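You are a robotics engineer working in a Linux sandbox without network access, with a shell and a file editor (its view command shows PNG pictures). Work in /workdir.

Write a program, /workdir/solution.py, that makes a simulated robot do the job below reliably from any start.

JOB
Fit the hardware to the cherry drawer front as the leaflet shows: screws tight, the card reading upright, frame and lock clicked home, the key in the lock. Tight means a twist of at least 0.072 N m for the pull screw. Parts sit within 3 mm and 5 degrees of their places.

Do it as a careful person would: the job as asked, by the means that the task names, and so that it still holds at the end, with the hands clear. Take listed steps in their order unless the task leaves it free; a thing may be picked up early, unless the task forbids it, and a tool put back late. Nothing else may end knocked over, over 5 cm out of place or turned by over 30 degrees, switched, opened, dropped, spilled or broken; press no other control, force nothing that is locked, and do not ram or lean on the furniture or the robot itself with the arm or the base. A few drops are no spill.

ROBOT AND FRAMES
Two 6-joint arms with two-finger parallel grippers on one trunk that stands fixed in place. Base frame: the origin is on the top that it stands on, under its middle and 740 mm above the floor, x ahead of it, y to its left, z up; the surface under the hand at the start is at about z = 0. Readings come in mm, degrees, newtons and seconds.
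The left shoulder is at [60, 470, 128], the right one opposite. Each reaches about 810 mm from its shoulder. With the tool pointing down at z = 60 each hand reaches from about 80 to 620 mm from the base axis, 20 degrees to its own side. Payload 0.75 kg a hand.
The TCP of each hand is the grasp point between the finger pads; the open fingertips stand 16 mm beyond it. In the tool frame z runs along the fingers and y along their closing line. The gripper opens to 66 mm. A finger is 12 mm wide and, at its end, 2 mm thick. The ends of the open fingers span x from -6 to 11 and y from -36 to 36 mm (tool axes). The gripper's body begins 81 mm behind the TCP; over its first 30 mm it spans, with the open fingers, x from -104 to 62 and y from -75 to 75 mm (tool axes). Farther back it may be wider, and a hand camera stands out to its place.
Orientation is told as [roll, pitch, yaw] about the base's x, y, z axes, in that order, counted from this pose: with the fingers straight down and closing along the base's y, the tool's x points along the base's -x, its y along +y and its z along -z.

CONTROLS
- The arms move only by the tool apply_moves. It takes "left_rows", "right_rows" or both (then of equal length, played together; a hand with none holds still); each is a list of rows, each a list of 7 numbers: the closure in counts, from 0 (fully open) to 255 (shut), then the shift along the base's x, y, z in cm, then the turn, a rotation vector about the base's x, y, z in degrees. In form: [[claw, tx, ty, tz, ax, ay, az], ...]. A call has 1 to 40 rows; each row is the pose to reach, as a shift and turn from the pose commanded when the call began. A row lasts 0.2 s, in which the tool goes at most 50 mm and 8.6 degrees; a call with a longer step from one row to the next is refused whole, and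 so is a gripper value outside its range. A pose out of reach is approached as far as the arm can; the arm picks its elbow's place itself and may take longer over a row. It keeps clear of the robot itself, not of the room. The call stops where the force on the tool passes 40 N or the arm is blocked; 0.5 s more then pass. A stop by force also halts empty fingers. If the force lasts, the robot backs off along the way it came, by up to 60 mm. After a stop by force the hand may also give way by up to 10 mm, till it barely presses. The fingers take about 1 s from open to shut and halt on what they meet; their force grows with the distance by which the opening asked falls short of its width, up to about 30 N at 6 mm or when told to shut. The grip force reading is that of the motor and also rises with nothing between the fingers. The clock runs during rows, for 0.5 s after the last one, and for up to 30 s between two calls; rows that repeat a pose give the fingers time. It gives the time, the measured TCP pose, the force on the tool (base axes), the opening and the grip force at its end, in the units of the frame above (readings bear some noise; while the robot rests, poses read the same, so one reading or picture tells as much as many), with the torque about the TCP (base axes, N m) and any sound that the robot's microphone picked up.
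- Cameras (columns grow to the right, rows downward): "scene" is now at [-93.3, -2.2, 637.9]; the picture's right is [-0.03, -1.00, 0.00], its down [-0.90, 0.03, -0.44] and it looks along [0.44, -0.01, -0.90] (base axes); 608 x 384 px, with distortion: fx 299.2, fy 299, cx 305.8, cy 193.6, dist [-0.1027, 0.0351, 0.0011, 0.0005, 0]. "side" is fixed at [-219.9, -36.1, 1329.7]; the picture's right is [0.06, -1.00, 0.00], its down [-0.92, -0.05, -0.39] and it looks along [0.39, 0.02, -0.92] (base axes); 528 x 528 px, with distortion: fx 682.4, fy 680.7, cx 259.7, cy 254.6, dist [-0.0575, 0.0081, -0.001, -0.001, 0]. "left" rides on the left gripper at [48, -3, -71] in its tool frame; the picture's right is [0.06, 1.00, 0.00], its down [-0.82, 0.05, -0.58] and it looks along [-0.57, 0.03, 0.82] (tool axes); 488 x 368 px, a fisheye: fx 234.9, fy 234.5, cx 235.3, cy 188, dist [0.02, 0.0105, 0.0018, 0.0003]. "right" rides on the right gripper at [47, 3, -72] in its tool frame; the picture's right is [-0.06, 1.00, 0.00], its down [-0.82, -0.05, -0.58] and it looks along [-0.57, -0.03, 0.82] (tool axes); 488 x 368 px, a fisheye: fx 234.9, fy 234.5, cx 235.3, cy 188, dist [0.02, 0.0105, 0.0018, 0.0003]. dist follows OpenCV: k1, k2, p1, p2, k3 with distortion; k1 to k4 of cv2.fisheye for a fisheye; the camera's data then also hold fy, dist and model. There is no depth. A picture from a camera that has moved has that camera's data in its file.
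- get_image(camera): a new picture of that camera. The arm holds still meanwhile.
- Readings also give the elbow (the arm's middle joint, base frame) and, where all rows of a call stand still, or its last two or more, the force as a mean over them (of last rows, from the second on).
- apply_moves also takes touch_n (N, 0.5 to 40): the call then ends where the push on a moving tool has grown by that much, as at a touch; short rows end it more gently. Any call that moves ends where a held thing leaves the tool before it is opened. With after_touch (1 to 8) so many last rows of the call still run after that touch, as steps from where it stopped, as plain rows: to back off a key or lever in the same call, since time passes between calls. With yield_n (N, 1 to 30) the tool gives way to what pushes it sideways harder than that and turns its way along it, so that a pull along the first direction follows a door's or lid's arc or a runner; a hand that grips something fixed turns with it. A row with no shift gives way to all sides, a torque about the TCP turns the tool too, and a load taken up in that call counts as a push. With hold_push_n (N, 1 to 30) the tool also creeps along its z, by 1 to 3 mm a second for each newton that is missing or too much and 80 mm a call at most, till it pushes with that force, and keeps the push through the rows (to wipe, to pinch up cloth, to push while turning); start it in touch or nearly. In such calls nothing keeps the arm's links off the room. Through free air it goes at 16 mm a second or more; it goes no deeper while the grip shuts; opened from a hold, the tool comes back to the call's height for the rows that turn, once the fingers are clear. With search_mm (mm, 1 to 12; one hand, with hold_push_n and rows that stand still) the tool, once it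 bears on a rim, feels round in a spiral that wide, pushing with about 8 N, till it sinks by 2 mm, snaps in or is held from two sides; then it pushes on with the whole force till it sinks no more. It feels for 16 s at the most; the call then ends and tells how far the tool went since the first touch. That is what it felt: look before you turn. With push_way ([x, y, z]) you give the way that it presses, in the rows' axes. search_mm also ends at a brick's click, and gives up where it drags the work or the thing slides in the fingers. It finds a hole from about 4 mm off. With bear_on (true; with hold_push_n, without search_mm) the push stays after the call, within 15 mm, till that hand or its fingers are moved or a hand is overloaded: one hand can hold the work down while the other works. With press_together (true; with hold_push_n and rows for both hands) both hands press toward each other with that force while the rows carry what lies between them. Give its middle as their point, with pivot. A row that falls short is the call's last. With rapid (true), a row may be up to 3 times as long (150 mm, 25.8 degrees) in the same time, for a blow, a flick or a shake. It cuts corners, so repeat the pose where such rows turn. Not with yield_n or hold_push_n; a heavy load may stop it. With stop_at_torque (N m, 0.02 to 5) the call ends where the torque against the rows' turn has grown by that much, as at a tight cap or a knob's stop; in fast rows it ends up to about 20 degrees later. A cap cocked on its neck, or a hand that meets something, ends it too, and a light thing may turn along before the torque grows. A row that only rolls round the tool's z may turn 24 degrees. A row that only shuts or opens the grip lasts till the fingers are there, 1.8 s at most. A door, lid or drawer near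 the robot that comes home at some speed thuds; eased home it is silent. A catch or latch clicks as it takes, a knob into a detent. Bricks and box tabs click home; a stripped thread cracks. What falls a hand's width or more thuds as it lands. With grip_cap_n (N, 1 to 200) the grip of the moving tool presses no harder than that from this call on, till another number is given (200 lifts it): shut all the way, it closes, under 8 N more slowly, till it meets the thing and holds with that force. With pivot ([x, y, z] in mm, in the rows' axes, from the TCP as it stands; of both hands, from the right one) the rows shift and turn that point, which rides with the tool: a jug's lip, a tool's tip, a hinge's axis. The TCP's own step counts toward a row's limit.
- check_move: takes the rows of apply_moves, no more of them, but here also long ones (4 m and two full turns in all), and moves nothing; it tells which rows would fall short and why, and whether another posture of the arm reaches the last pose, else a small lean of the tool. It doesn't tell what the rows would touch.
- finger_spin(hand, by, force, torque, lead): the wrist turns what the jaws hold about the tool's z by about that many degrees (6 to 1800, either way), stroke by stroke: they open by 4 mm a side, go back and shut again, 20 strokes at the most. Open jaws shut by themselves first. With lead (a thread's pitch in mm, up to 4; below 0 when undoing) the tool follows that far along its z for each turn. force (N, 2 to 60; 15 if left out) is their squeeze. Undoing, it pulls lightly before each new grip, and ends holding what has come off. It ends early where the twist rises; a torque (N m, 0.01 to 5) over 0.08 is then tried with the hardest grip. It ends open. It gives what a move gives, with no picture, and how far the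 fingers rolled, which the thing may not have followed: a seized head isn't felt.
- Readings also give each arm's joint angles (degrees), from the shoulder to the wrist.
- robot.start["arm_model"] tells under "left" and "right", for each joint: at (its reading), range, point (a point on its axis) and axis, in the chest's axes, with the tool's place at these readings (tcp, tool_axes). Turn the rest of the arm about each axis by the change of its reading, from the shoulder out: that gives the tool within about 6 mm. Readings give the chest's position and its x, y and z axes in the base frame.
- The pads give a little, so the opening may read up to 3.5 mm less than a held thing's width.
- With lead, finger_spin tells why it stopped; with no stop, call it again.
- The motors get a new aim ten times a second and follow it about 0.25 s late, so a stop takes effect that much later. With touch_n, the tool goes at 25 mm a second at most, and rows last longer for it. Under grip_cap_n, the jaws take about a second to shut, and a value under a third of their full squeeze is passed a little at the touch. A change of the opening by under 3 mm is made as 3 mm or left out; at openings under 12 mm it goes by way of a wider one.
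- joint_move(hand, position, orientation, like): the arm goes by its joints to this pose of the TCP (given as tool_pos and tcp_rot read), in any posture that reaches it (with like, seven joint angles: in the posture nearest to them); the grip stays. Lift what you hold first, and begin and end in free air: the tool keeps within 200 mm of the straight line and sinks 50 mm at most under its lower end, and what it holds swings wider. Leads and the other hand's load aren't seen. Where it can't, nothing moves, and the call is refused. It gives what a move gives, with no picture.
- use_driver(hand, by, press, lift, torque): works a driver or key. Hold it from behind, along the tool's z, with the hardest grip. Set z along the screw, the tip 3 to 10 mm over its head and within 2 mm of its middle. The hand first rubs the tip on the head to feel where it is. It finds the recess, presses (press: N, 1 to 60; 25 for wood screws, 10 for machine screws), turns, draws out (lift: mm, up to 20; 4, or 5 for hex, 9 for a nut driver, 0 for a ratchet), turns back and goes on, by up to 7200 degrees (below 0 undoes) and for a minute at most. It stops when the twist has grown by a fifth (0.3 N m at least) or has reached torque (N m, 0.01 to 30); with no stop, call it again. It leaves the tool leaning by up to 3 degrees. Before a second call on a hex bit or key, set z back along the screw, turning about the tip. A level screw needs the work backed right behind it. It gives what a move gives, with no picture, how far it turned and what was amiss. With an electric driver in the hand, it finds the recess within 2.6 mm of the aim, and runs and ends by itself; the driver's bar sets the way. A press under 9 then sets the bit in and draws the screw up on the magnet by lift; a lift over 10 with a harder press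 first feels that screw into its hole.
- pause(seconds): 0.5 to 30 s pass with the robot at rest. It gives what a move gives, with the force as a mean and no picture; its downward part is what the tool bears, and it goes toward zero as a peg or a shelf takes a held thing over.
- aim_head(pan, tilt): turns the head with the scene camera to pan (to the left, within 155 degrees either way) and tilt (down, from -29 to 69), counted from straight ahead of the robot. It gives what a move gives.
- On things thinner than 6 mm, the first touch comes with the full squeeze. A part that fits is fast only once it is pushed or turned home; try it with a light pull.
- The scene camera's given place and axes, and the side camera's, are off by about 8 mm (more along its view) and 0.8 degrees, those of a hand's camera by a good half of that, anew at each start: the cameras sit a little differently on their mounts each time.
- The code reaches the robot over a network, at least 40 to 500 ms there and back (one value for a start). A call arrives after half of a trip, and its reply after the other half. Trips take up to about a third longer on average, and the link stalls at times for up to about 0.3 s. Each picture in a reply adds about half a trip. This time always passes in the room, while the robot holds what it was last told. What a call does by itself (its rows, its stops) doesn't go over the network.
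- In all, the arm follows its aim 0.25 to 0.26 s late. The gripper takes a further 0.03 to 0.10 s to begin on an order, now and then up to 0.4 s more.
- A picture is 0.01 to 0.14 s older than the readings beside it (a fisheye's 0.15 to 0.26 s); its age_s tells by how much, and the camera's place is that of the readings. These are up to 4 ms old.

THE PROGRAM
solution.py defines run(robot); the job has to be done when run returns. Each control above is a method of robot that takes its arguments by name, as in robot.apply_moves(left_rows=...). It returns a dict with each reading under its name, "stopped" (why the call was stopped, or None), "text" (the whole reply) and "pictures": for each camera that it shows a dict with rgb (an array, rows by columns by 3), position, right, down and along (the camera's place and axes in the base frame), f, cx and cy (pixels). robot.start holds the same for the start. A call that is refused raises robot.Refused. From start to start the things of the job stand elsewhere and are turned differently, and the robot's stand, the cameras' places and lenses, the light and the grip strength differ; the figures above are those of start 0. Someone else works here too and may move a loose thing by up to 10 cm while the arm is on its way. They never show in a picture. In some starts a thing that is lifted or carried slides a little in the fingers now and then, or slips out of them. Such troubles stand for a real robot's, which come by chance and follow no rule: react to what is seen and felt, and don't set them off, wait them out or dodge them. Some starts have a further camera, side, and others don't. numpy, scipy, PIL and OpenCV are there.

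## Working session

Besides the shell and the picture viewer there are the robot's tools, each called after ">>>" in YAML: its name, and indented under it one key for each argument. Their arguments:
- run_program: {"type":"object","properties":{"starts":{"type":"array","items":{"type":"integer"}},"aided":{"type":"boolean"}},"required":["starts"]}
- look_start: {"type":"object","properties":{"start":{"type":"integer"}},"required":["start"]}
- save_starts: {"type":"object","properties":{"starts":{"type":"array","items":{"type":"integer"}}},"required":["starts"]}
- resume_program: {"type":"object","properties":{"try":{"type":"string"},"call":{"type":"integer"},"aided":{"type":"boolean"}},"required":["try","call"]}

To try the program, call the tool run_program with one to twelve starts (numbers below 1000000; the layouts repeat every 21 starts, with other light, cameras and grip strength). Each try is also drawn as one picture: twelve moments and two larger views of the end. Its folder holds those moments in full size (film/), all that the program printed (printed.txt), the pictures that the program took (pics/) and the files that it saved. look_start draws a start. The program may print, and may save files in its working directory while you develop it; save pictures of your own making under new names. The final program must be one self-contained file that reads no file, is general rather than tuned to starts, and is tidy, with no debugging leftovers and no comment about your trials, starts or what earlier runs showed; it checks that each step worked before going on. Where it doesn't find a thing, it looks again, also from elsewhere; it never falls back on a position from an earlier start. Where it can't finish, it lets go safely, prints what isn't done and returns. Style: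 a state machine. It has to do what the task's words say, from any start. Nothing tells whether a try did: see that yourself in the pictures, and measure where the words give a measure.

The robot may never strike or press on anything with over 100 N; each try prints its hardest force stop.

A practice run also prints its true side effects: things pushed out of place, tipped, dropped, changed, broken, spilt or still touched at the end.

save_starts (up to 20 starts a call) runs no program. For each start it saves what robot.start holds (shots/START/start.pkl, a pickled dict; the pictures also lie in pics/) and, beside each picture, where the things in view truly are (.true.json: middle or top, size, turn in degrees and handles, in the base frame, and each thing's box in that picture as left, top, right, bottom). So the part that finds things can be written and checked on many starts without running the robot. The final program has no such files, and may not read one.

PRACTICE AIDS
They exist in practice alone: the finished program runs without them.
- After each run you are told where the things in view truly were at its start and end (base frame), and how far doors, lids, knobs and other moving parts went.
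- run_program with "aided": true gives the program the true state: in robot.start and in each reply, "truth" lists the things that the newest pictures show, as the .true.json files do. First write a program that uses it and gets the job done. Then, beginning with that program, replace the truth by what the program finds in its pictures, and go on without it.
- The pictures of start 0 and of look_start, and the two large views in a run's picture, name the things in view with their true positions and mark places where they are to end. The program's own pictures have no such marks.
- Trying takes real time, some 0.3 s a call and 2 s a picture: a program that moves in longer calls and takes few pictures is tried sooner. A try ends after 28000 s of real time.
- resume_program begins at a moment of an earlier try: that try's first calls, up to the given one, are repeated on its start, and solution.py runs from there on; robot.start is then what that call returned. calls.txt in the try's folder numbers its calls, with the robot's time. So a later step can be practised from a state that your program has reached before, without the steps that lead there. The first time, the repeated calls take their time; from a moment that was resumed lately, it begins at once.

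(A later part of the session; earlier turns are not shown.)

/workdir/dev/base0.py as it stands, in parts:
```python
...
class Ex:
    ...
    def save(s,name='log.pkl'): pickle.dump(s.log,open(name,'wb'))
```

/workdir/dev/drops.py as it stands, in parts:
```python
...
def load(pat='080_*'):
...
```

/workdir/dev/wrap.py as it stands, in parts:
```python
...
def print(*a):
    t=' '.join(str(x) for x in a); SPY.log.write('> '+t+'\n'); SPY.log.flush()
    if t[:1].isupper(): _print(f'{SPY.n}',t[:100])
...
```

View /tmp/m.png

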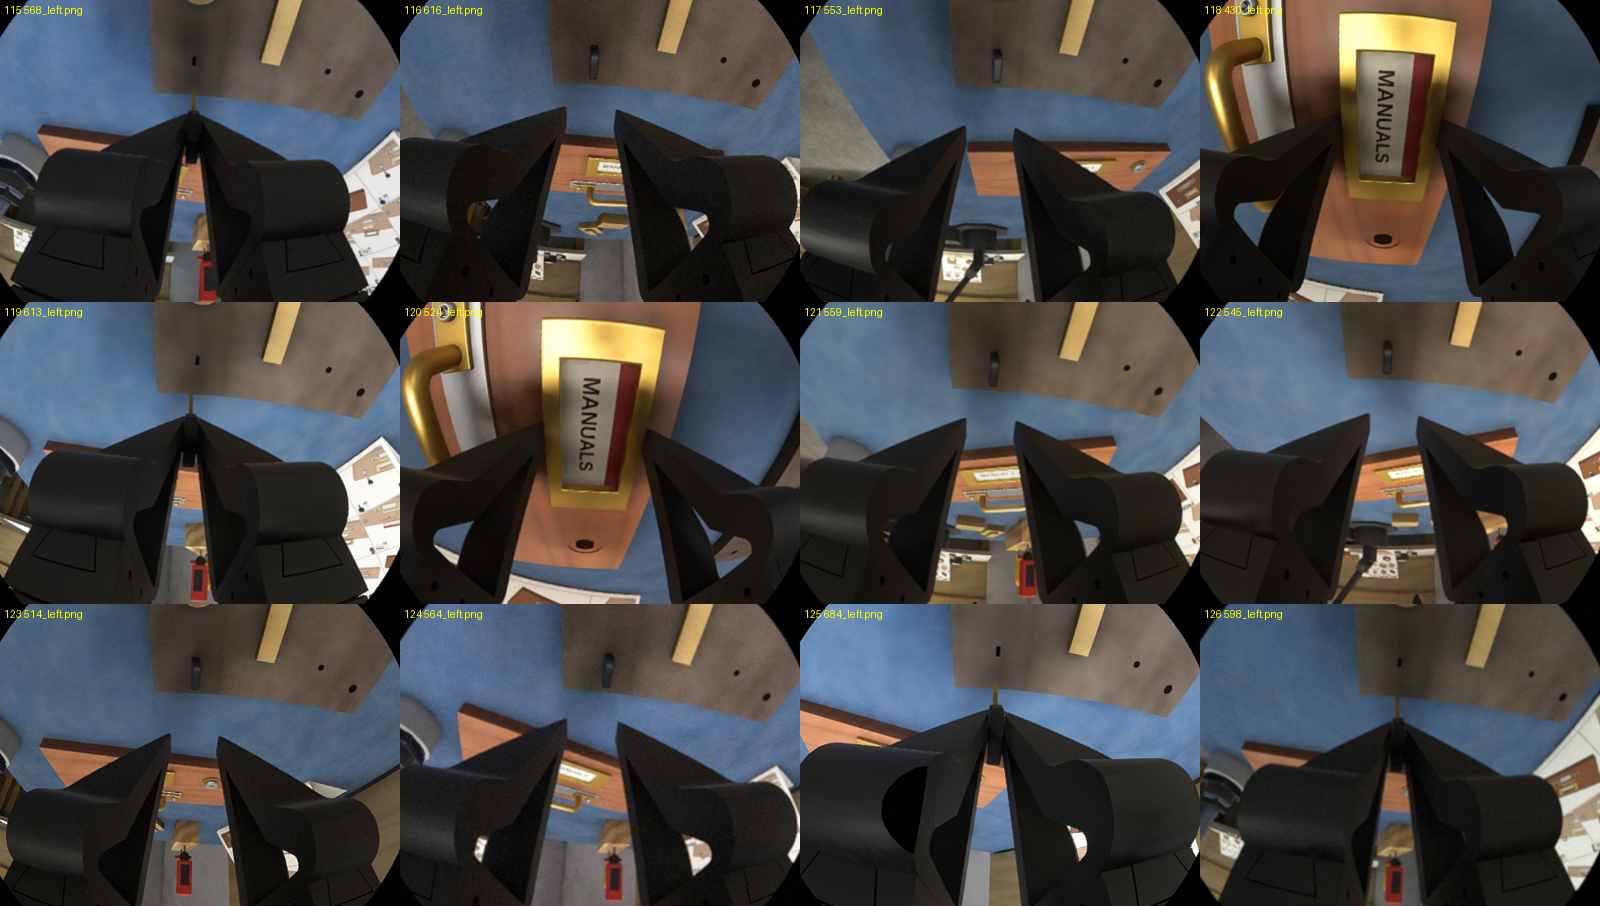

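```bash
cd /workdir && python3 - <<'E'
from PIL import Image, ImageDraw
import glob, json, numpy as np
W=Image.new('RGB',(266*6,201*3))
front={115:(251,-7),116:(266,-12),117:(261,-14),118:(279,-18),119:(276,-25),120:(272,-16),121:(268,-22),122:(269,-22),123:(287,-25),124:(264,-16),125:(258,-20),126:(256,0)}
def put(i,f,s):
    im=Image.open(f).convert('RGB').resize((266,201)); ImageDraw.Draw(im).text((4,4),f'{s} {f[-12:-9]}',fill=(255,255,0)); W.paste(im,(266*(i%6),201*(i//6)))
for i,s in enumerate(range(115,127)):
    fs=sorted(glob.glob(f'runs/088_start{s}/pics/*_left.png'))
    P=lambda f:np.array(json.load(open(f[:-4]+'.json'))['position'])
    put(i,[f for f in fs if np.linalg.norm(P(f)[:2]-(front[s][0]-45,front[s][1]+32))<30][-1],s)
fs=[f for f in sorted(glob.glob('runs/088_start126/pics/*_left.png')) if 413<=int(f[-12:-9])<454]
print([f[-12:-9] for f in fs])
for i,f in enumerate([fs[k] for k in (3,4,5,6,-2,-1)]): put(12+i,f,126)
W.save('/tmp/m.png')
E
```

```text
['413', '415', '418', '424', '428', '433', '435', '437', '439', '446', '450', '452']
```

View /tmp/m.png

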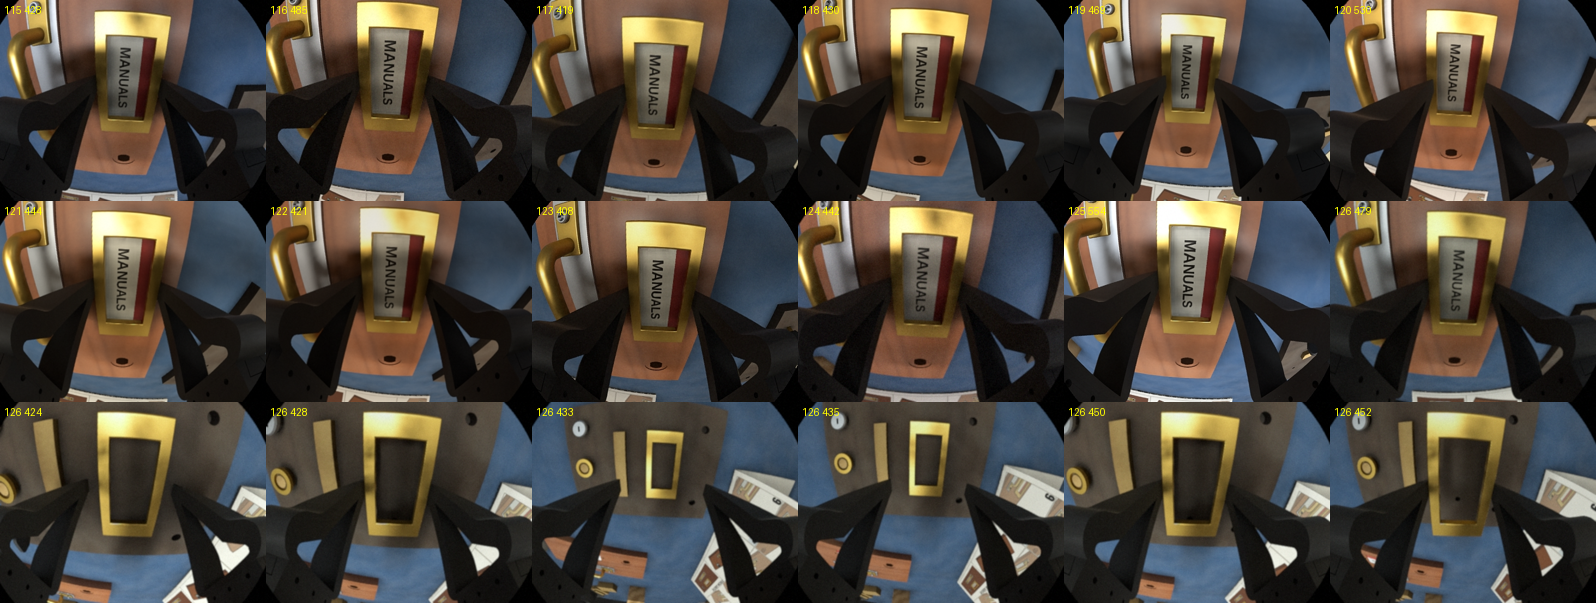

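>>> run_program:
  starts: [127,128,129,130,131,132,133,134,135]

```text
start 127: the program ran to its end; ended at 1083 s after 650 calls; force stops 0; side effects: none; picture: runs/089_start127/film.png
truly, at the start (base frame, mm): cherry drawer front middle [230.0, -6.0, 10.0], turned -100.0 degrees; pull backplate middle [402.0, 297.0, 26.0], turned -87.0 degrees; drawer pull middle [518.0, 303.0, 31.0], turned -87.0 degrees; label card middle [285.0, -395.0, 31.0], turned -99.0 degrees; lock ring middle [343.0, 295.0, 26.0], turned -87.0 degrees; drawer key middle [347.0, 235.0, 25.0], turned -87.0 degrees; pull screw middle [193.0, -251.0, 32.0], turned -101.0 degrees; pull screw middle [232.0, -259.0, 32.0], turned -101.0 degrees; card frame middle [463.0, 300.0, 16.0], turned -87.0 degrees; drawer lock middle [341.0, 355.0, 16.0], turned -87.0 degrees; electric cross screwdriver middle [377.0, -309.0, 159.0], turned -89.0 degrees; way bar (green end pushed in: it drives in; red: o middle [372.0, -309.0, 108.0], slid to 5.0 (shut -5.0, open 5.0); electric cross screwdriver shaft middle [378.0, -309.0, 55.0], turned to -0.0 degrees (shut 0.0, open 360.0); screw block middle [213.0, -255.0, 15.0], turned -101.0 degrees; tool block middle [379.0, -351.0, 35.0], turned -89.0 degrees; cross screwdriver middle [380.0, -392.0, 101.0], turned -89.0 degrees
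truly, at the end (base frame, mm): cherry drawer front middle [239.0, -2.0, 10.0], turned -3.0 degrees; pull backplate middle [236.0, -36.0, 20.0], turned -3.0 degrees; drawer pull middle [236.0, -36.0, 36.0], turned -4.0 degrees; label card middle [240.0, 31.0, 18.0], turned -3.0 degrees; lock ring middle [355.0, 24.0, 20.0], turned -4.0 degrees; drawer key middle [355.0, 24.0, 31.0], turned -3.0 degrees; pull screw middle [177.0, -33.0, 19.0], turned -20.0 degrees; pull screw middle [297.0, -39.0, 19.0], turned 170.0 degrees; card frame middle [240.0, 30.0, 19.0], turned -3.0 degrees; drawer lock middle [355.0, 24.0, 16.0], turned -3.0 degrees; cross screwdriver middle [380.0, -392.0, 101.0], turned -89.0 degrees; electric cross screwdriver middle [375.0, -309.0, 159.0], turned -89.0 degrees; way bar (green end pushed in: it drives in; red: o middle [372.0, -309.0, 108.0], slid to 5.0 (shut -5.0, open 5.0); card rest middle [285.0, -395.0, 15.0], turned -99.0 degrees; tool block middle [379.0, -351.0, 35.0], turned -89.0 degrees; electric cross screwdriver shaft middle [378.0, -309.0, 55.0], turned to -4874.0 degrees (shut 0.0, open 360.0)
truly, parts that move: way bar (green end pushed in: it drives in; red: o slides from -5 (shut) to 5 (open) mm: 5 at the start, 5 to 5 on the way, 5 at the end; electric cross screwdriver shaft turns from 0 (shut) to 360 (open) degrees: -0 at the start, -4874.7 to -0 on the way, -4874 at the end
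All the hardware is fitted.

start 128: the program ran to its end; ended at 959 s after 553 calls; force stops 0; side effects: none; picture: runs/089_start128/film.png
truly, at the start (base frame, mm): cherry drawer front middle [312.0, -54.0, 10.0], turned -99.0 degrees; pull backplate middle [349.0, 267.0, 26.0], turned -97.0 degrees; drawer pull middle [464.0, 254.0, 31.0], turned -97.0 degrees; label card middle [138.0, -329.0, 31.0], turned -53.0 degrees; lock ring middle [290.0, 273.0, 26.0], turned -97.0 degrees; drawer key middle [284.0, 214.0, 25.0], turned -97.0 degrees; pull screw middle [331.0, -298.0, 32.0], turned -106.0 degrees; pull screw middle [370.0, -310.0, 32.0], turned -106.0 degrees; card frame middle [409.0, 260.0, 16.0], turned -97.0 degrees; drawer lock middle [297.0, 333.0, 16.0], turned -97.0 degrees; hardware board middle [374.0, 264.0, 14.0], turned -97.0 degrees; electric cross screwdriver middle [520.0, -276.0, 159.0], turned -116.0 degrees; way bar (green end pushed in: it drives in; red: o middle [516.0, -274.0, 108.0], slid to 5.0 (shut -5.0, open 5.0); screw block middle [350.0, -304.0, 15.0], turned -106.0 degrees; electric cross screwdriver shaft middle [521.0, -276.0, 55.0], turned to -0.0 degrees (shut 0.0, open 360.0); cross screwdriver middle [485.0, -351.0, 101.0], turned -116.0 degrees
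truly, at the end (base frame, mm): cherry drawer front middle [273.0, -17.0, 10.0], turned 3.0 degrees; pull backplate middle [274.0, -50.0, 20.0], turned 4.0 degrees; drawer pull middle [274.0, -51.0, 36.0], turned 4.0 degrees; label card middle [271.0, 16.0, 18.0], turned 3.0 degrees; lock ring middle [385.0, 22.0, 20.0], turned 4.0 degrees; drawer key middle [386.0, 22.0, 31.0], turned 4.0 degrees; pull screw middle [215.0, -54.0, 19.0], turned -10.0 degrees; pull screw middle [335.0, -47.0, 19.0], turned -177.0 degrees; card frame middle [271.0, 15.0, 19.0], turned 3.0 degrees; drawer lock middle [386.0, 22.0, 16.0], turned 5.0 degrees; cross screwdriver middle [485.0, -350.0, 101.0], turned -116.0 degrees; card rest middle [138.0, -329.0, 15.0], turned -53.0 degrees; screw block middle [350.0, -304.0, 15.0], turned -106.0 degrees; electric cross screwdriver middle [522.0, -273.0, 159.0], turned -117.0 degrees; hardware board middle [374.0, 264.0, 14.0], turned -97.0 degrees; way bar (green end pushed in: it drives in; red: o middle [518.0, -272.0, 108.0], slid to 5.0 (shut -5.0, open 5.0)
truly, parts that move: way bar (green end pushed in: it drives in; red: o slides from -5 (shut) to 5 (open) mm: 5 at the start, 5 to 5 on the way, 5 at the end; electric cross screwdriver shaft turns from 0 (shut) to 360 (open) degrees: -0 at the start, -4869.7 to -0 on the way, -4869.7 at the end
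All the hardware is fitted.

start 129: the program ran to its end; ended at 1292 s after 674 calls; force stops 1, the hardest at 40 N; side effects: none; picture: runs/089_start129/film.png
truly, at the start (base frame, mm): cherry drawer front middle [288.0, -52.0, 10.0], turned -87.0 degrees; pull backplate middle [198.0, 244.0, 26.0], turned -82.0 degrees; drawer pull middle [313.0, 261.0, 31.0], turned -82.0 degrees; label card middle [312.0, -425.0, 31.0], turned -101.0 degrees; lock ring middle [140.0, 235.0, 26.0], turned -82.0 degrees; drawer key middle [150.0, 176.0, 25.0], turned -82.0 degrees; pull screw middle [343.0, -302.0, 32.0], turned -79.0 degrees; pull screw middle [382.0, -295.0, 32.0], turned -79.0 degrees; card frame middle [259.0, 253.0, 16.0], turned -82.0 degrees; drawer lock middle [131.0, 295.0, 16.0], turned -82.0 degrees; hardware board middle [224.0, 248.0, 14.0], turned -82.0 degrees; electric cross screwdriver middle [467.0, -298.0, 159.0], turned -80.0 degrees; way bar (green end pushed in: it drives in; red: o middle [463.0, -299.0, 108.0], slid to 5.0 (shut -5.0, open 5.0); screw block middle [363.0, -298.0, 15.0], turned -79.0 degrees; electric cross screwdriver shaft middle [468.0, -298.0, 55.0], turned to -0.0 degrees (shut 0.0, open 360.0); tool block middle [476.0, -340.0, 35.0], turned -80.0 degrees
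truly, at the end (base frame, mm): cherry drawer front middle [271.0, -14.0, 10.0], turned 5.0 degrees; pull backplate middle [275.0, -48.0, 20.0], turned 5.0 degrees; drawer pull middle [275.0, -48.0, 36.0], turned 6.0 degrees; label card middle [268.0, 18.0, 18.0], turned 6.0 degrees; lock ring middle [383.0, 29.0, 20.0], turned 2.0 degrees; drawer key middle [383.0, 29.0, 31.0], turned 4.0 degrees; pull screw middle [215.0, -54.0, 19.0], turned -4.0 degrees; pull screw middle [334.0, -42.0, 19.0], turned -76.0 degrees; card frame middle [268.0, 18.0, 19.0], turned 6.0 degrees; drawer lock middle [383.0, 29.0, 16.0], turned 5.0 degrees; card rest middle [312.0, -425.0, 15.0], turned -101.0 degrees; cross screwdriver middle [483.0, -380.0, 101.0], turned -80.0 degrees; electric cross screwdriver middle [466.0, -298.0, 159.0], turned -80.0 degrees; way bar (green end pushed in: it drives in; red: o middle [462.0, -299.0, 108.0], slid to 5.0 (shut -5.0, open 5.0); screw block middle [359.0, -300.0, 15.0], turned -80.0 degrees; hardware board middle [224.0, 248.0, 14.0], turned -82.0 degrees
truly, parts that move: way bar (green end pushed in: it drives in; red: o slides from -5 (shut) to 5 (open) mm: 5 at the start, 5 to 5 on the way, 5 at the end; electric cross screwdriver shaft turns from 0 (shut) to 360 (open) degrees: -0 at the start, -4858.8 to -0 on the way, -4858.4 at the end
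Trouble in aim_bit: the right arm was stopped: stopped in row 7 (right hand): the force on the tool passed its limit at 40 N (the readings are from after the stop)
Trouble in lift: the left arm was stopped: stopped in row 5 (left hand): the held thing left the tool
All the hardware is fitted.

start 130: the program ran to its end; ended at 834 s after 551 calls; force stops 0; side effects: none; picture: runs/089_start130/film.png
truly, at the start (base frame, mm): cherry drawer front middle [262.0, -42.0, 10.0], turned -92.0 degrees; pull backplate middle [297.0, 278.0, 26.0], turned -58.0 degrees; drawer pull middle [396.0, 339.0, 31.0], turned -58.0 degrees; label card middle [188.0, -380.0, 31.0], turned -74.0 degrees; lock ring middle [247.0, 247.0, 26.0], turned -58.0 degrees; drawer key middle [279.0, 197.0, 25.0], turned -58.0 degrees; pull screw middle [245.0, -263.0, 32.0], turned -99.0 degrees; pull screw middle [284.0, -270.0, 32.0], turned -99.0 degrees; card frame middle [349.0, 310.0, 16.0], turned -58.0 degrees; drawer lock middle [215.0, 298.0, 16.0], turned -58.0 degrees; electric cross screwdriver middle [497.0, -235.0, 159.0], turned -123.0 degrees; hardware board middle [319.0, 292.0, 14.0], turned -58.0 degrees; way bar (green end pushed in: it drives in; red: o middle [493.0, -233.0, 108.0], slid to 5.0 (shut -5.0, open 5.0); cross screwdriver middle [452.0, -305.0, 101.0], turned -123.0 degrees; screw block middle [264.0, -266.0, 15.0], turned -99.0 degrees; tool block middle [475.0, -271.0, 35.0], turned -123.0 degrees
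truly, at the end (base frame, mm): cherry drawer front middle [269.0, -13.0, 10.0], turned 2.0 degrees; pull backplate middle [270.0, -47.0, 20.0], turned 3.0 degrees; drawer pull middle [270.0, -47.0, 36.0], turned 3.0 degrees; label card middle [267.0, 19.0, 18.0], turned 2.0 degrees; lock ring middle [382.0, 24.0, 20.0], turned 6.0 degrees; drawer key middle [383.0, 24.0, 31.0], turned 3.0 degrees; pull screw middle [330.0, -45.0, 19.0], turned 166.0 degrees; card frame middle [267.0, 19.0, 19.0], turned 2.0 degrees; drawer lock middle [382.0, 24.0, 16.0], turned 3.0 degrees; card rest middle [189.0, -380.0, 15.0], turned -74.0 degrees; cross screwdriver middle [452.0, -305.0, 101.0], turned -123.0 degrees; hardware board middle [319.0, 292.0, 14.0], turned -58.0 degrees; screw block middle [263.0, -270.0, 15.0], turned -101.0 degrees; electric cross screwdriver middle [495.0, -236.0, 159.0], turned -122.0 degrees; way bar (green end pushed in: it drives in; red: o middle [492.0, -233.0, 108.0], slid to 5.0 (shut -5.0, open 5.0); tool block middle [474.0, -271.0, 35.0], turned -123.0 degrees
truly, parts that move: way bar (green end pushed in: it drives in; red: o slides from -5 (shut) to 5 (open) mm: 5 at the start, 5 to 5 on the way, 5 at the end; electric cross screwdriver shaft turns from 0 (shut) to 360 (open) degrees: -0 at the start, -4974.9 to -0 on the way, -4974.9 at the end
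All the hardware is fitted.

start 131: the program ran to its end; ended at 975 s after 552 calls; force stops 0; side effects: none; picture: runs/089_start131/film.png
truly, at the start (base frame, mm): cherry drawer front middle [316.0, -47.0, 10.0], turned -112.0 degrees; pull backplate middle [312.0, 271.0, 26.0], turned -92.0 degrees; drawer pull middle [428.0, 266.0, 31.0], turned -92.0 degrees; label card middle [176.0, -336.0, 31.0], turned -55.0 degrees; lock ring middle [253.0, 273.0, 26.0], turned -92.0 degrees; drawer key middle [252.0, 213.0, 25.0], turned -92.0 degrees; pull screw middle [263.0, -298.0, 32.0], turned -96.0 degrees; pull screw middle [303.0, -302.0, 32.0], turned -96.0 degrees; card frame middle [373.0, 268.0, 16.0], turned -92.0 degrees; drawer lock middle [256.0, 333.0, 16.0], turned -92.0 degrees; hardware board middle [338.0, 270.0, 14.0], turned -92.0 degrees; electric cross screwdriver middle [444.0, -309.0, 159.0], turned -94.0 degrees; way bar (green end pushed in: it drives in; red: o middle [440.0, -308.0, 108.0], slid to 5.0 (shut -5.0, open 5.0); screw block middle [283.0, -300.0, 15.0], turned -96.0 degrees; electric cross screwdriver shaft middle [445.0, -309.0, 55.0], turned to -0.0 degrees (shut 0.0, open 360.0); card rest middle [176.0, -336.0, 15.0], turned -55.0 degrees
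truly, at the end (base frame, mm): cherry drawer front middle [259.0, -21.0, 10.0], turned 15.0 degrees; pull backplate middle [268.0, -54.0, 20.0], turned 16.0 degrees; drawer pull middle [268.0, -54.0, 36.0], turned 16.0 degrees; label card middle [251.0, 10.0, 18.0], turned 16.0 degrees; lock ring middle [362.0, 40.0, 20.0], turned 13.0 degrees; drawer key middle [362.0, 40.0, 31.0], turned 16.0 degrees; pull screw middle [211.0, -70.0, 19.0], turned -18.0 degrees; pull screw middle [326.0, -38.0, 19.0], turned 172.0 degrees; card frame middle [251.0, 10.0, 19.0], turned 15.0 degrees; drawer lock middle [362.0, 40.0, 16.0], turned 15.0 degrees; cross screwdriver middle [439.0, -392.0, 101.0], turned -94.0 degrees; electric cross screwdriver middle [443.0, -311.0, 159.0], turned -94.0 degrees; way bar (green end pushed in: it drives in; red: o middle [439.0, -309.0, 108.0], slid to 5.0 (shut -5.0, open 5.0); card rest middle [176.0, -336.0, 15.0], turned -55.0 degrees; screw block middle [281.0, -302.0, 15.0], turned -96.0 degrees; tool block middle [442.0, -351.0, 35.0], turned -94.0 degrees
truly, parts that move: way bar (green end pushed in: it drives in; red: o slides from -5 (shut) to 5 (open) mm: 5 at the start, 5 to 5 on the way, 5 at the end; electric cross screwdriver shaft turns from 0 (shut) to 360 (open) degrees: -0 at the start, -4906.3 to 0.3 on the way, -4906.2 at the end
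All the hardware is fitted.

start 132: the program ran to its end; ended at 862 s after 543 calls; force stops 0; side effects: none; picture: runs/089_start132/film.png
truly, at the start (base frame, mm): cherry drawer front middle [234.0, -79.0, 10.0], turned -91.0 degrees; pull backplate middle [330.0, 260.0, 26.0], turned -79.0 degrees; drawer pull middle [444.0, 282.0, 31.0], turned -79.0 degrees; label card middle [273.0, -427.0, 31.0], turned -120.0 degrees; lock ring middle [272.0, 250.0, 26.0], turned -79.0 degrees; drawer key middle [284.0, 191.0, 25.0], turned -79.0 degrees; pull screw middle [209.0, -302.0, 32.0], turned -92.0 degrees; pull screw middle [249.0, -304.0, 32.0], turned -92.0 degrees; card frame middle [390.0, 272.0, 16.0], turned -79.0 degrees; drawer lock middle [261.0, 309.0, 16.0], turned -79.0 degrees; electric cross screwdriver middle [415.0, -219.0, 159.0], turned -61.0 degrees; way bar (green end pushed in: it drives in; red: o middle [411.0, -222.0, 108.0], slid to 5.0 (shut -5.0, open 5.0); electric cross screwdriver shaft middle [415.0, -219.0, 55.0], turned to -0.0 degrees (shut 0.0, open 360.0); cross screwdriver middle [456.0, -291.0, 101.0], turned -61.0 degrees; hardware board middle [355.0, 265.0, 14.0], turned -79.0 degrees; tool block middle [436.0, -255.0, 35.0], turned -61.0 degrees
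truly, at the end (base frame, mm): cherry drawer front middle [248.0, -19.0, 10.0], turned 4.0 degrees; pull backplate middle [251.0, -53.0, 20.0], turned 4.0 degrees; drawer pull middle [251.0, -53.0, 36.0], turned 4.0 degrees; label card middle [246.0, 13.0, 18.0], turned 4.0 degrees; lock ring middle [360.0, 22.0, 20.0], turned 3.0 degrees; drawer key middle [360.0, 22.0, 31.0], turned 4.0 degrees; pull screw middle [191.0, -58.0, 19.0], turned 2.0 degrees; pull screw middle [311.0, -49.0, 19.0], turned -121.0 degrees; card frame middle [246.0, 13.0, 19.0], turned 4.0 degrees; drawer lock middle [360.0, 21.0, 16.0], turned 2.0 degrees; card rest middle [273.0, -427.0, 15.0], turned -120.0 degrees; screw block middle [225.0, -304.0, 15.0], turned -91.0 degrees; cross screwdriver middle [457.0, -291.0, 101.0], turned -62.0 degrees; electric cross screwdriver middle [420.0, -218.0, 159.0], turned -63.0 degrees; way bar (green end pushed in: it drives in; red: o middle [415.0, -220.0, 109.0], slid to 5.0 (shut -5.0, open 5.0); hardware board middle [355.0, 267.0, 14.0], turned -80.0 degrees
truly, parts that move: way bar (green end pushed in: it drives in; red: o slides from -5 (shut) to 5 (open) mm: 5 at the start, 5 to 5 on the way, 5 at the end; electric cross screwdriver shaft turns from 0 (shut) to 360 (open) degrees: -0 at the start, -5185.2 to 1.1 on the way, -5185.2 at the end
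All the hardware is fitted.

start 133: the program ran to its end; ended at 1109 s after 654 calls; force stops 0; side effects: none; picture: runs/089_start133/film.png
truly, at the start (base frame, mm): cherry drawer front middle [266.0, -68.0, 10.0], turned -78.0 degrees; pull backplate middle [361.0, 287.0, 26.0], turned -116.0 degrees; drawer pull middle [465.0, 236.0, 31.0], turned -116.0 degrees; label card middle [212.0, -414.0, 31.0], turned -97.0 degrees; lock ring middle [308.0, 314.0, 26.0], turned -116.0 degrees; drawer key middle [282.0, 259.0, 25.0], turned -116.0 degrees; pull screw middle [199.0, -301.0, 32.0], turned -102.0 degrees; pull screw middle [239.0, -309.0, 32.0], turned -102.0 degrees; card frame middle [416.0, 260.0, 16.0], turned -116.0 degrees; drawer lock middle [335.0, 367.0, 16.0], turned -116.0 degrees; hardware board middle [384.0, 276.0, 14.0], turned -116.0 degrees; electric cross screwdriver middle [401.0, -335.0, 159.0], turned -84.0 degrees; way bar (green end pushed in: it drives in; red: o middle [396.0, -336.0, 108.0], slid to 5.0 (shut -5.0, open 5.0); screw block middle [219.0, -305.0, 15.0], turned -102.0 degrees; tool block middle [406.0, -377.0, 35.0], turned -84.0 degrees; cross screwdriver middle [410.0, -418.0, 101.0], turned -84.0 degrees
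truly, at the end (base frame, mm): cherry drawer front middle [265.0, -15.0, 10.0], turned 17.0 degrees; pull backplate middle [275.0, -48.0, 20.0], turned 17.0 degrees; drawer pull middle [275.0, -48.0, 36.0], turned 17.0 degrees; label card middle [256.0, 15.0, 18.0], turned 16.0 degrees; lock ring middle [365.0, 49.0, 20.0], turned 16.0 degrees; drawer key middle [366.0, 49.0, 31.0], turned 17.0 degrees; pull screw middle [217.0, -65.0, 19.0], turned 68.0 degrees; pull screw middle [332.0, -30.0, 19.0], turned 158.0 degrees; card frame middle [256.0, 16.0, 19.0], turned 17.0 degrees; drawer lock middle [366.0, 49.0, 16.0], turned 17.0 degrees; electric cross screwdriver middle [400.0, -336.0, 159.0], turned -84.0 degrees; cross screwdriver middle [410.0, -418.0, 101.0], turned -84.0 degrees; way bar (green end pushed in: it drives in; red: o middle [396.0, -336.0, 108.0], slid to 5.0 (shut -5.0, open 5.0); card rest middle [212.0, -414.0, 15.0], turned -97.0 degrees; tool block middle [406.0, -377.0, 35.0], turned -84.0 degrees; screw block middle [218.0, -305.0, 15.0], turned -100.0 degrees
truly, parts that move: way bar (green end pushed in: it drives in; red: o slides from -5 (shut) to 5 (open) mm: 5 at the start, 5 to 5 on the way, 5 at the end; electric cross screwdriver shaft turns from 0 (shut) to 360 (open) degrees: -0 at the start, -4816.8 to 0.6 on the way, -4816.6 at the end
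All the hardware is fitted.

start 134: the program ran to its end; ended at 934 s after 566 calls; force stops 0; side effects: none; picture: runs/089_start134/film.png
truly, at the start (base frame, mm): cherry drawer front middle [236.0, -57.0, 10.0], turned -114.0 degrees; pull backplate middle [249.0, 285.0, 26.0], turned -62.0 degrees; drawer pull middle [351.0, 339.0, 31.0], turned -62.0 degrees; label card middle [263.0, -351.0, 31.0], turned -91.0 degrees; lock ring middle [197.0, 257.0, 26.0], turned -62.0 degrees; drawer key middle [226.0, 204.0, 25.0], turned -62.0 degrees; pull screw middle [141.0, -298.0, 32.0], turned -93.0 degrees; pull screw middle [181.0, -300.0, 32.0], turned -93.0 degrees; card frame middle [303.0, 313.0, 16.0], turned -62.0 degrees; drawer lock middle [169.0, 310.0, 16.0], turned -62.0 degrees; electric cross screwdriver middle [447.0, -277.0, 159.0], turned -84.0 degrees; way bar (green end pushed in: it drives in; red: o middle [442.0, -277.0, 108.0], slid to 5.0 (shut -5.0, open 5.0); hardware board middle [272.0, 297.0, 14.0], turned -62.0 degrees; electric cross screwdriver shaft middle [448.0, -277.0, 55.0], turned to -0.0 degrees (shut 0.0, open 360.0); tool block middle [453.0, -319.0, 35.0], turned -84.0 degrees; cross screwdriver middle [457.0, -360.0, 101.0], turned -84.0 degrees
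truly, at the end (base frame, mm): cherry drawer front middle [258.0, -6.0, 10.0], turned 1.0 degrees; pull backplate middle [259.0, -40.0, 20.0], turned 1.0 degrees; drawer pull middle [259.0, -40.0, 36.0], turned 1.0 degrees; label card middle [258.0, 26.0, 18.0], turned 1.0 degrees; lock ring middle [372.0, 29.0, 20.0], turned 0.0 degrees; drawer key middle [373.0, 29.0, 31.0], turned 1.0 degrees; pull screw middle [199.0, -41.0, 19.0], turned 65.0 degrees; pull screw middle [319.0, -39.0, 19.0], turned 170.0 degrees; card frame middle [257.0, 26.0, 19.0], turned 1.0 degrees; drawer lock middle [372.0, 28.0, 16.0], turned 2.0 degrees; cross screwdriver middle [457.0, -360.0, 101.0], turned -84.0 degrees; card rest middle [263.0, -351.0, 15.0], turned -91.0 degrees; electric cross screwdriver middle [445.0, -277.0, 159.0], turned -84.0 degrees; hardware board middle [272.0, 297.0, 14.0], turned -62.0 degrees; screw block middle [159.0, -301.0, 15.0], turned -98.0 degrees; way bar (green end pushed in: it drives in; red: o middle [441.0, -277.0, 108.0], slid to 5.0 (shut -5.0, open 5.0)
truly, parts that move: way bar (green end pushed in: it drives in; red: o slides from -5 (shut) to 5 (open) mm: 5 at the start, 5 to 5 on the way, 5 at the end; electric cross screwdriver shaft turns from 0 (shut) to 360 (open) degrees: -0 at the start, -5059.5 to -0 on the way, -5059.5 at the end
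All the hardware is fitted.

start 135: the program ran to its end; ended at 918 s after 551 calls; force stops 0; side effects: none; picture: runs/089_start135/film.png
truly, at the start (base frame, mm): cherry drawer front middle [319.0, 46.0, 10.0], turned -87.0 degrees; pull backplate middle [402.0, 339.0, 26.0], turned -87.0 degrees; drawer pull middle [517.0, 346.0, 31.0], turned -87.0 degrees; label card middle [283.0, -262.0, 31.0], turned -115.0 degrees; lock ring middle [343.0, 335.0, 26.0], turned -87.0 degrees; drawer key middle [347.0, 276.0, 25.0], turned -87.0 degrees; pull screw middle [125.0, -170.0, 32.0], turned -113.0 degrees; pull screw middle [161.0, -186.0, 32.0], turned -113.0 degrees; card frame middle [463.0, 342.0, 16.0], turned -87.0 degrees; drawer lock middle [339.0, 395.0, 16.0], turned -87.0 degrees; electric cross screwdriver middle [395.0, -218.0, 159.0], turned -80.0 degrees; hardware board middle [428.0, 340.0, 14.0], turned -87.0 degrees; way bar (green end pushed in: it drives in; red: o middle [391.0, -219.0, 108.0], slid to 5.0 (shut -5.0, open 5.0); screw block middle [143.0, -178.0, 15.0], turned -113.0 degrees; card rest middle [283.0, -262.0, 15.0], turned -115.0 degrees; tool block middle [403.0, -259.0, 35.0], turned -80.0 degrees
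truly, at the end (base frame, mm): cherry drawer front middle [256.0, -1.0, 10.0], turned -2.0 degrees; pull backplate middle [255.0, -35.0, 20.0], turned -2.0 degrees; drawer pull middle [255.0, -35.0, 36.0], turned -2.0 degrees; label card middle [257.0, 31.0, 18.0], turned -2.0 degrees; lock ring middle [372.0, 28.0, 20.0], turned 2.0 degrees; drawer key middle [372.0, 28.0, 31.0], turned -2.0 degrees; pull screw middle [195.0, -33.0, 19.0], turned -6.0 degrees; pull screw middle [315.0, -37.0, 19.0], turned 133.0 degrees; card frame middle [257.0, 31.0, 19.0], turned -2.0 degrees; drawer lock middle [372.0, 27.0, 16.0], turned 0.0 degrees; cross screwdriver middle [411.0, -300.0, 101.0], turned -80.0 degrees; electric cross screwdriver middle [395.0, -217.0, 159.0], turned -79.0 degrees; way bar (green end pushed in: it drives in; red: o middle [391.0, -218.0, 108.0], slid to 5.0 (shut -5.0, open 5.0); card rest middle [283.0, -262.0, 15.0], turned -115.0 degrees; hardware board middle [426.0, 342.0, 14.0], turned -88.0 degrees; tool block middle [403.0, -259.0, 35.0], turned -80.0 degrees
truly, parts that move: way bar (green end pushed in: it drives in; red: o slides from -5 (shut) to 5 (open) mm: 5 at the start, 5 to 5 on the way, 5 at the end; electric cross screwdriver shaft turns from 0 (shut) to 360 (open) degrees: -0 at the start, -4824.3 to 0.3 on the way, -4824.3 at the end
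All the hardware is fitted.
```

```bash
cd /workdir && python3 - <<'E'
from PIL import Image, ImageDraw
import glob, json, numpy as np
P=lambda f:np.array(json.load(open(f[:-4]+'.json'))['position'])
for s in (129,130):
    print('---',s); last={}
    for f in sorted(glob.glob(f'runs/089_start{s}/pics/*.png')):
        c=f.split('_')[-1][:-4]
        if c not in('left','right'): continue
        p=np.round(P(f))
        if c not in last or np.linalg.norm((p-last[c])[:2])>40 or (s==129 and c=='right' and p[2]>290): print(f.split('/')[-1][:-4],p.astype(int),end='; ')
        last[c]=p
    print()
E
grep -n "stop\|force" runs/089_start129/calls.txt | head
```

```text
--- 129
000_left [256 180 371]; 000_right [240 -25 285]; 004_right [ 192 -466  353]; 006_right [ 192 -466  353]; 010_left [190 466 355]; 018_left [245  42 231]; 027_right [ 329 -128  233]; 040_left [184 304 185]; 061_left [206 -45 160]; 088_left [307 304 188]; 108_left [220 -46 180]; 172_right [ 326 -359  195]; 194_right [144 -38 166]; 220_right [ 296 -285  157]; 241_right [423 -40 158]; 310_right [ 434 -310  365]; 315_right [ 426 -302  328]; 325_right [ 219 -109  317]; 329_left [139 106 103]; 331_left [284  95 104]; 356_right [337 -84 313]; 360_left [241 100 103]; 362_left [406 107 106]; 392_right [337 -89 320]; 394_right [ 422 -303  331]; 397_right [ 422 -303  321]; 402_right [ 423 -302  315]; 405_right [ 423 -304  300]; 413_right [ 328 -381  186]; 432_right [226  16 163]; 444_right [183   5 108]; 453_right [227  13 128]; 470_left [250 305 183]; 507_left [219  21 172]; 537_left [133 289 184]; 559_left [340  18 160]; 606_left [131 343 179]; 623_left [338  28 178]; 665_left [129 247 163]; 682_left [309  29 169]; 
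--- 130
000_left [276 262 339]; 000_right [304 -35 284]; 005_right [ 192 -466  353]; 011_left [193 467 356]; 018_left [228  51 232]; 024_right [ 301 -116  230]; 041_left [264 325 185]; 062_left [206 -48 162]; 084_left [362 382 189]; 105_left [220 -50 177]; 135_right [ 200 -305  193]; 154_right [150 -41 174]; 179_right [ 249 -316  191]; 202_right [399 -42 169]; 237_right [ 422 -240  371]; 240_right [ 458 -216  330]; 255_right [ 218 -116  313]; 260_left [124  95 102]; 262_left [279 104 101]; 286_right [336 -87 319]; 290_left [237  98 100]; 292_left [400 113 103]; 315_right [ 459 -217  330]; 337_right [ 189 -373  200]; 355_right [237   6 174]; 376_left [322 346 184]; 393_left [219  12 168]; 428_left [220 279 183]; 448_left [339  19 161]; 504_left [188 334 183]; 520_left [337  19 176]; 558_left [238 254 169]; 577_left [312  21 174]; 
```

```bash
cd /workdir && python3 - <<'E'
from PIL import Image, ImageDraw
import glob
def rng(s,c,a,b): return [f for f in sorted(glob.glob(f'runs/089_start{s}/pics/*_{c}.png')) if a<=int(f.split('/')[-1][:3])<=b]
L=rng(129,'right',310,329)+rng(129,'left',470,506)[3:7]
print([f[-13:-4] for f in L]); 
L=L[:8]+rng(130,'left',262,289)[-1:]+rng(130,'left',292,314)[-1:]+rng(130,'left',393,393)+rng(130,'left',577,700)[-1:]
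W=Image.new('RGB',(366*4,276*3))
for i,f in enumerate(L[:12]):
    im=Image.open(f).convert('RGB').resize((366,276)); ImageDraw.Draw(im).text((4,4),f[14:17]+' '+f.split('/')[-1][:-4],fill=(255,255,0)); W.paste(im,(366*(i%4),276*(i//4)))
W.save('/tmp/m.png')
E
sed -n 280,300p runs/089_start129/calls.txt | tr '\n' ';'
```

```text
['310_right', '315_right', '318_right', '321_right', '325_right', '327_right', '/479_left', '/483_left', '/488_left', '/490_left']
280 532.1 s get_image;281 535.3 s apply_moves;282 542.9 s apply_moves;283 543.3 s get_image;284 546.0 s apply_moves;285 546.5 s get_image;286 552.9 s apply_moves;287 553.3 s get_image;288 557.5 s apply_moves;289 558.0 s get_image;290 560.5 s apply_moves;291 562.8 s apply_moves;292 564.7 s apply_moves;293 566.7 s apply_moves;294 568.6 s apply_moves;295 569.1 s get_image;296 571.6 s apply_moves;297 573.8 s apply_moves;298 576.1 s apply_moves;299 578.5 s apply_moves;300 580.8 s apply_moves;
```

View /tmp/m.png

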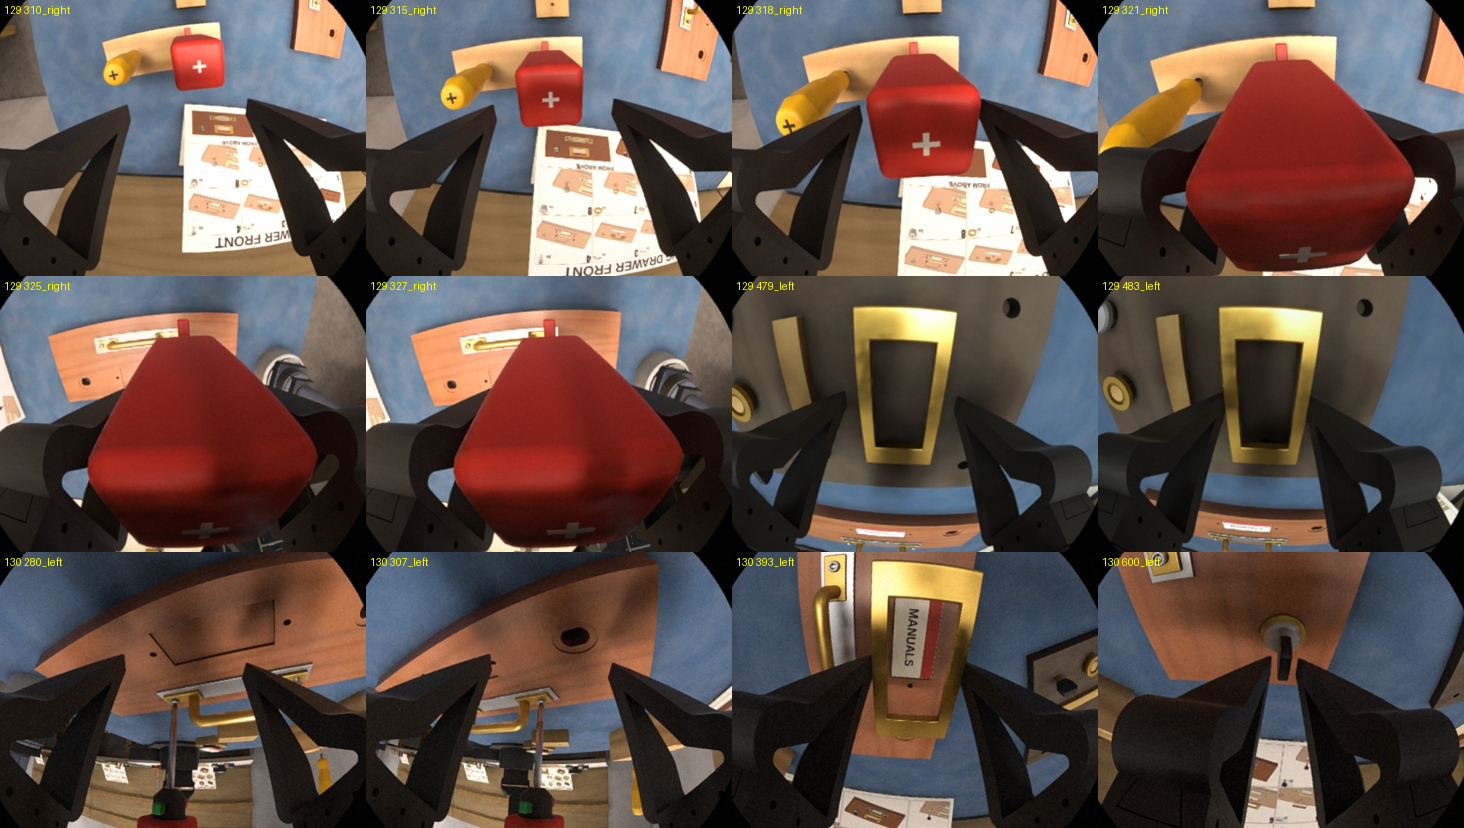

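```bash
cd /workdir && sed -n 262,372p runs/089_start129/calls.txt | awk '{printf "%s:%s%s ", $1,$2,($4=="get_image"?"P":"")}'; echo; ls runs/089_start129/pics | awk -F_ '$1>=310 && $1<=412' | grep png | tr '\n' ' '; cat runs/089_start129/pics/321_right.json | head -c 600
```

```text
262:486.5 263:489.2 264:491.0 265:491.5P 266:494.1 267:503.0 268:506.6 269:510.1 270:510.5P 271:515.5 272:518.1 273:520.2 274:520.6P 275:523.5 276:525.9 277:526.3P 278:529.0 279:531.7 280:532.1P 281:535.3 282:542.9 283:543.3P 284:546.0 285:546.5P 286:552.9 287:553.3P 288:557.5 289:558.0P 290:560.5 291:562.8 292:564.7 293:566.7 294:568.6 295:569.1P 296:571.6 297:573.8 298:576.1 299:578.5 300:580.8 301:583.1 302:585.4 303:587.7 304:588.1P 305:590.8 306:593.5 307:596.0 308:598.3 309:600.9 310:609.9 311:612.9 312:613.3P 313:615.9 314:616.3P 315:622.7 316:623.1P 317:627.5 318:628.0P 319:630.2 320:632.7 321:634.8 322:636.7 323:638.9 324:639.4P 325:641.5 326:643.4 327:645.4 328:647.3 329:647.7P 330:649.9 331:651.8 332:653.8 333:654.3P 334:656.9 335:659.0 336:661.4 337:663.8 338:666.1 339:668.4 340:668.9P 341:671.5 342:674.3 343:676.6 344:685.6 345:686.7 346:687.1P 347:692.7 348:693.1P 349:695.4 350:697.4 351:697.8P 352:700.6 353:702.6 354:704.5 355:706.5 356:706.9P 357:709.4 358:711.8 359:712.3P 360:715.3 361:717.4 362:719.8 363:721.5 364:724.6 365:731.9 366:732.3P 367:734.8 368:735.3P 369:737.5 370:737.9P 371:740.0 372:742.4 
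310_right.png 315_right.png 318_right.png 321_right.png 325_right.png 327_right.png 329_left.png 331_left.png 337_left.png 347_left.png 356_right.png 358_right.png 360_left.png 362_left.png 368_left.png 374_left.png 378_left.png 385_left.png 392_right.png 394_right.png 397_right.png 402_right.png 405_right.png {"position": [426.2, -303.2, 239.8], "right": [-0.1362, 0.9891, -0.0546], "down": [0.8227, 0.1437, 0.5499], "along": [0.5518, 0.0299, -0.8334], "f": 234.9, "cx": 235.3, "cy": 188.0, "fy": 234.5, "dist": [0.02, 0.0105, 0.0018, 0.0003], "model": "fisheye", "age_s": 0.212}
```

```bash
cd /workdir && cmp solution.py keep/final_088.py && cat > solution.py <<'E'
from PIL import Image
def run(robot):
    print(robot.start['text'][:1100])
    for c in ('scene','left','right'):
        Image.fromarray(robot.get_image(camera=c)['pictures'][c]['rgb']).save(f'probe_{c}.png')
E
```

```text
(no output)
```

>>> resume_program:
  try: "089_start129"
  call: 308

```text
start 129: the program ran to its end; ended at 601 s after 3 calls; force stops 1, the hardest at 40 N; side effects: hw drivers power is still touched; picture: runs/090_start129/film.png
truly, at the start (base frame, mm): cherry drawer front middle [288.0, -52.0, 10.0], turned -87.0 degrees; pull backplate middle [198.0, 244.0, 26.0], turned -82.0 degrees; drawer pull middle [313.0, 261.0, 31.0], turned -82.0 degrees; label card middle [312.0, -425.0, 31.0], turned -101.0 degrees; lock ring middle [140.0, 235.0, 26.0], turned -82.0 degrees; drawer key middle [150.0, 176.0, 25.0], turned -82.0 degrees; pull screw middle [343.0, -302.0, 32.0], turned -79.0 degrees; pull screw middle [382.0, -295.0, 32.0], turned -79.0 degrees; card frame middle [259.0, 253.0, 16.0], turned -82.0 degrees; drawer lock middle [131.0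, 295.0, 16.0], turned -82.0 degrees; hardware board middle [224.0, 248.0, 14.0], turned -82.0 degrees; electric cross screwdriver middle [467.0, -298.0, 159.0], turned -80.0 degrees; way bar (green end pushed in: it drives in; red: o middle [463.0, -299.0, 108.0], slid to 5.0 (shut -5.0, open 5.0); screw block middle [363.0, -298.0, 15.0], turned -79.0 degrees; electric cross screwdriver shaft middle [468.0, -298.0, 55.0], turned to -0.0 degrees (shut 0.0, open 360.0); tool block middle [476.0, -340.0, 35.0], turned -80.0 degrees
truly, at the end (base frame, mm): cherry drawer front middle [271.0, -14.0, 10.0], turned 5.0 degrees; pull backplate middle [275.0, -48.0, 20.0], turned 5.0 degrees; drawer pull middle [275.0, -48.0, 37.0], turned 6.0 degrees; label card middle [312.0, -425.0, 31.0], turned -101.0 degrees; lock ring middle [140.0, 235.0, 26.0], turned -82.0 degrees; drawer key middle [150.0, 176.0, 25.0], turned -82.0 degrees; pull screw middle [215.0, -54.0, 19.0], turned -5.0 degrees; pull screw middle [334.0, -43.0, 24.0], turned 156.0 degrees; card frame middle [259.0, 253.0, 16.0], turned -82.0 degrees; drawer lock middle [131.0, 295.0, 16.0], turned -82.0 degrees; electric cross screwdriver middle [263.0, -46.0, 217.0], turned 7.0 degrees; way bar (green end pushed in: it drives in; red: o middle [262.0, -54.0, 167.0], slid to 5.0 (shut -5.0, open 5.0); electric cross screwdriver shaft middle [260.0, -53.0, 113.0], turned to -2446.5 degrees (shut 0.0, open 360.0); hardware board middle [224.0, 248.0, 14.0], turned -82.0 degrees; screw block middle [359.0, -300.0, 15.0], turned -80.0 degrees; tool block middle [476.0, -340.0, 35.0], turned -80.0 degrees
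truly, parts that move: way bar (green end pushed in: it drives in; red: o slides from -5 (shut) to 5 (open) mm: 5 at the start, 5 to 5 on the way, 5 at the end; electric cross screwdriver shaft turns from 0 (shut) to 360 (open) degrees: -0 at the start, -2446.5 to -0 on the way, -2446.5 at the end
time_s: 598.3
left_tool_pos: [269.4, 35.0, 61.4]
left_tcp_rot: [-0.2, -26.5, -113.3]
left_contact_force: [-2.1, 4.1, -3.2]
left_moment: [-0.61, -0.51, 0.09]
left_grip_width: 66.0
left_grasp_force: 0.0
left_joint angles: [55.2, 21.9, 0.0, 96.8, 29.5, 50.7, -75.0]
left_elbow: [155.0, 332.9, 384.0]
right_tool_pos: [268.7, -45.8, 222.3]
right_tcp_rot: [1.0, 6.7, 98.0]
right_contact_force: [15.0, 24.4, 9.9]
right_moment: [-0.47, 0.14, -0.04]
right_grip_width: 41.6
right_grasp_force: 23.8
right_joint angles: [65.0, 29.8, 0.0, 48.4, -3.0, 108.0, -33.8]
right_elbow: [144.9, -287.9, 358.9]
right joints allow a turn about the tool's z of: [200.0, -140.0]
chest position: [0.1, 0.0, 127.9]
chest axes: [[1.0, 0.0, 0.0], [0.0, 1.0, 0.0], [0.0, 0.0, 1.0]]
head pan, tilt: [0.1, 60.0]
stops so far: 1, the hardest at 40 N
stopped in row 7 (right hand): the force on the tool passed its limit at 40 N (the readings are from after the stop); the commanded pose is now the measured one
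```

```bash
cd /workdir && cp keep/final_088.py solution.py && python3 - <<'E'
from PIL import Image
import glob
d=sorted(glob.glob('runs/09*_start129'))[-1]
W=Image.new('RGB',(608+488*2,384)); x=0
for c in ('scene','left','right'):
    im=Image.open(f'{d}/probe_{c}.png'); W.paste(im,(x,0)); x+=im.width
W.save('/tmp/m.png')
E
```

```text
(no output)
```

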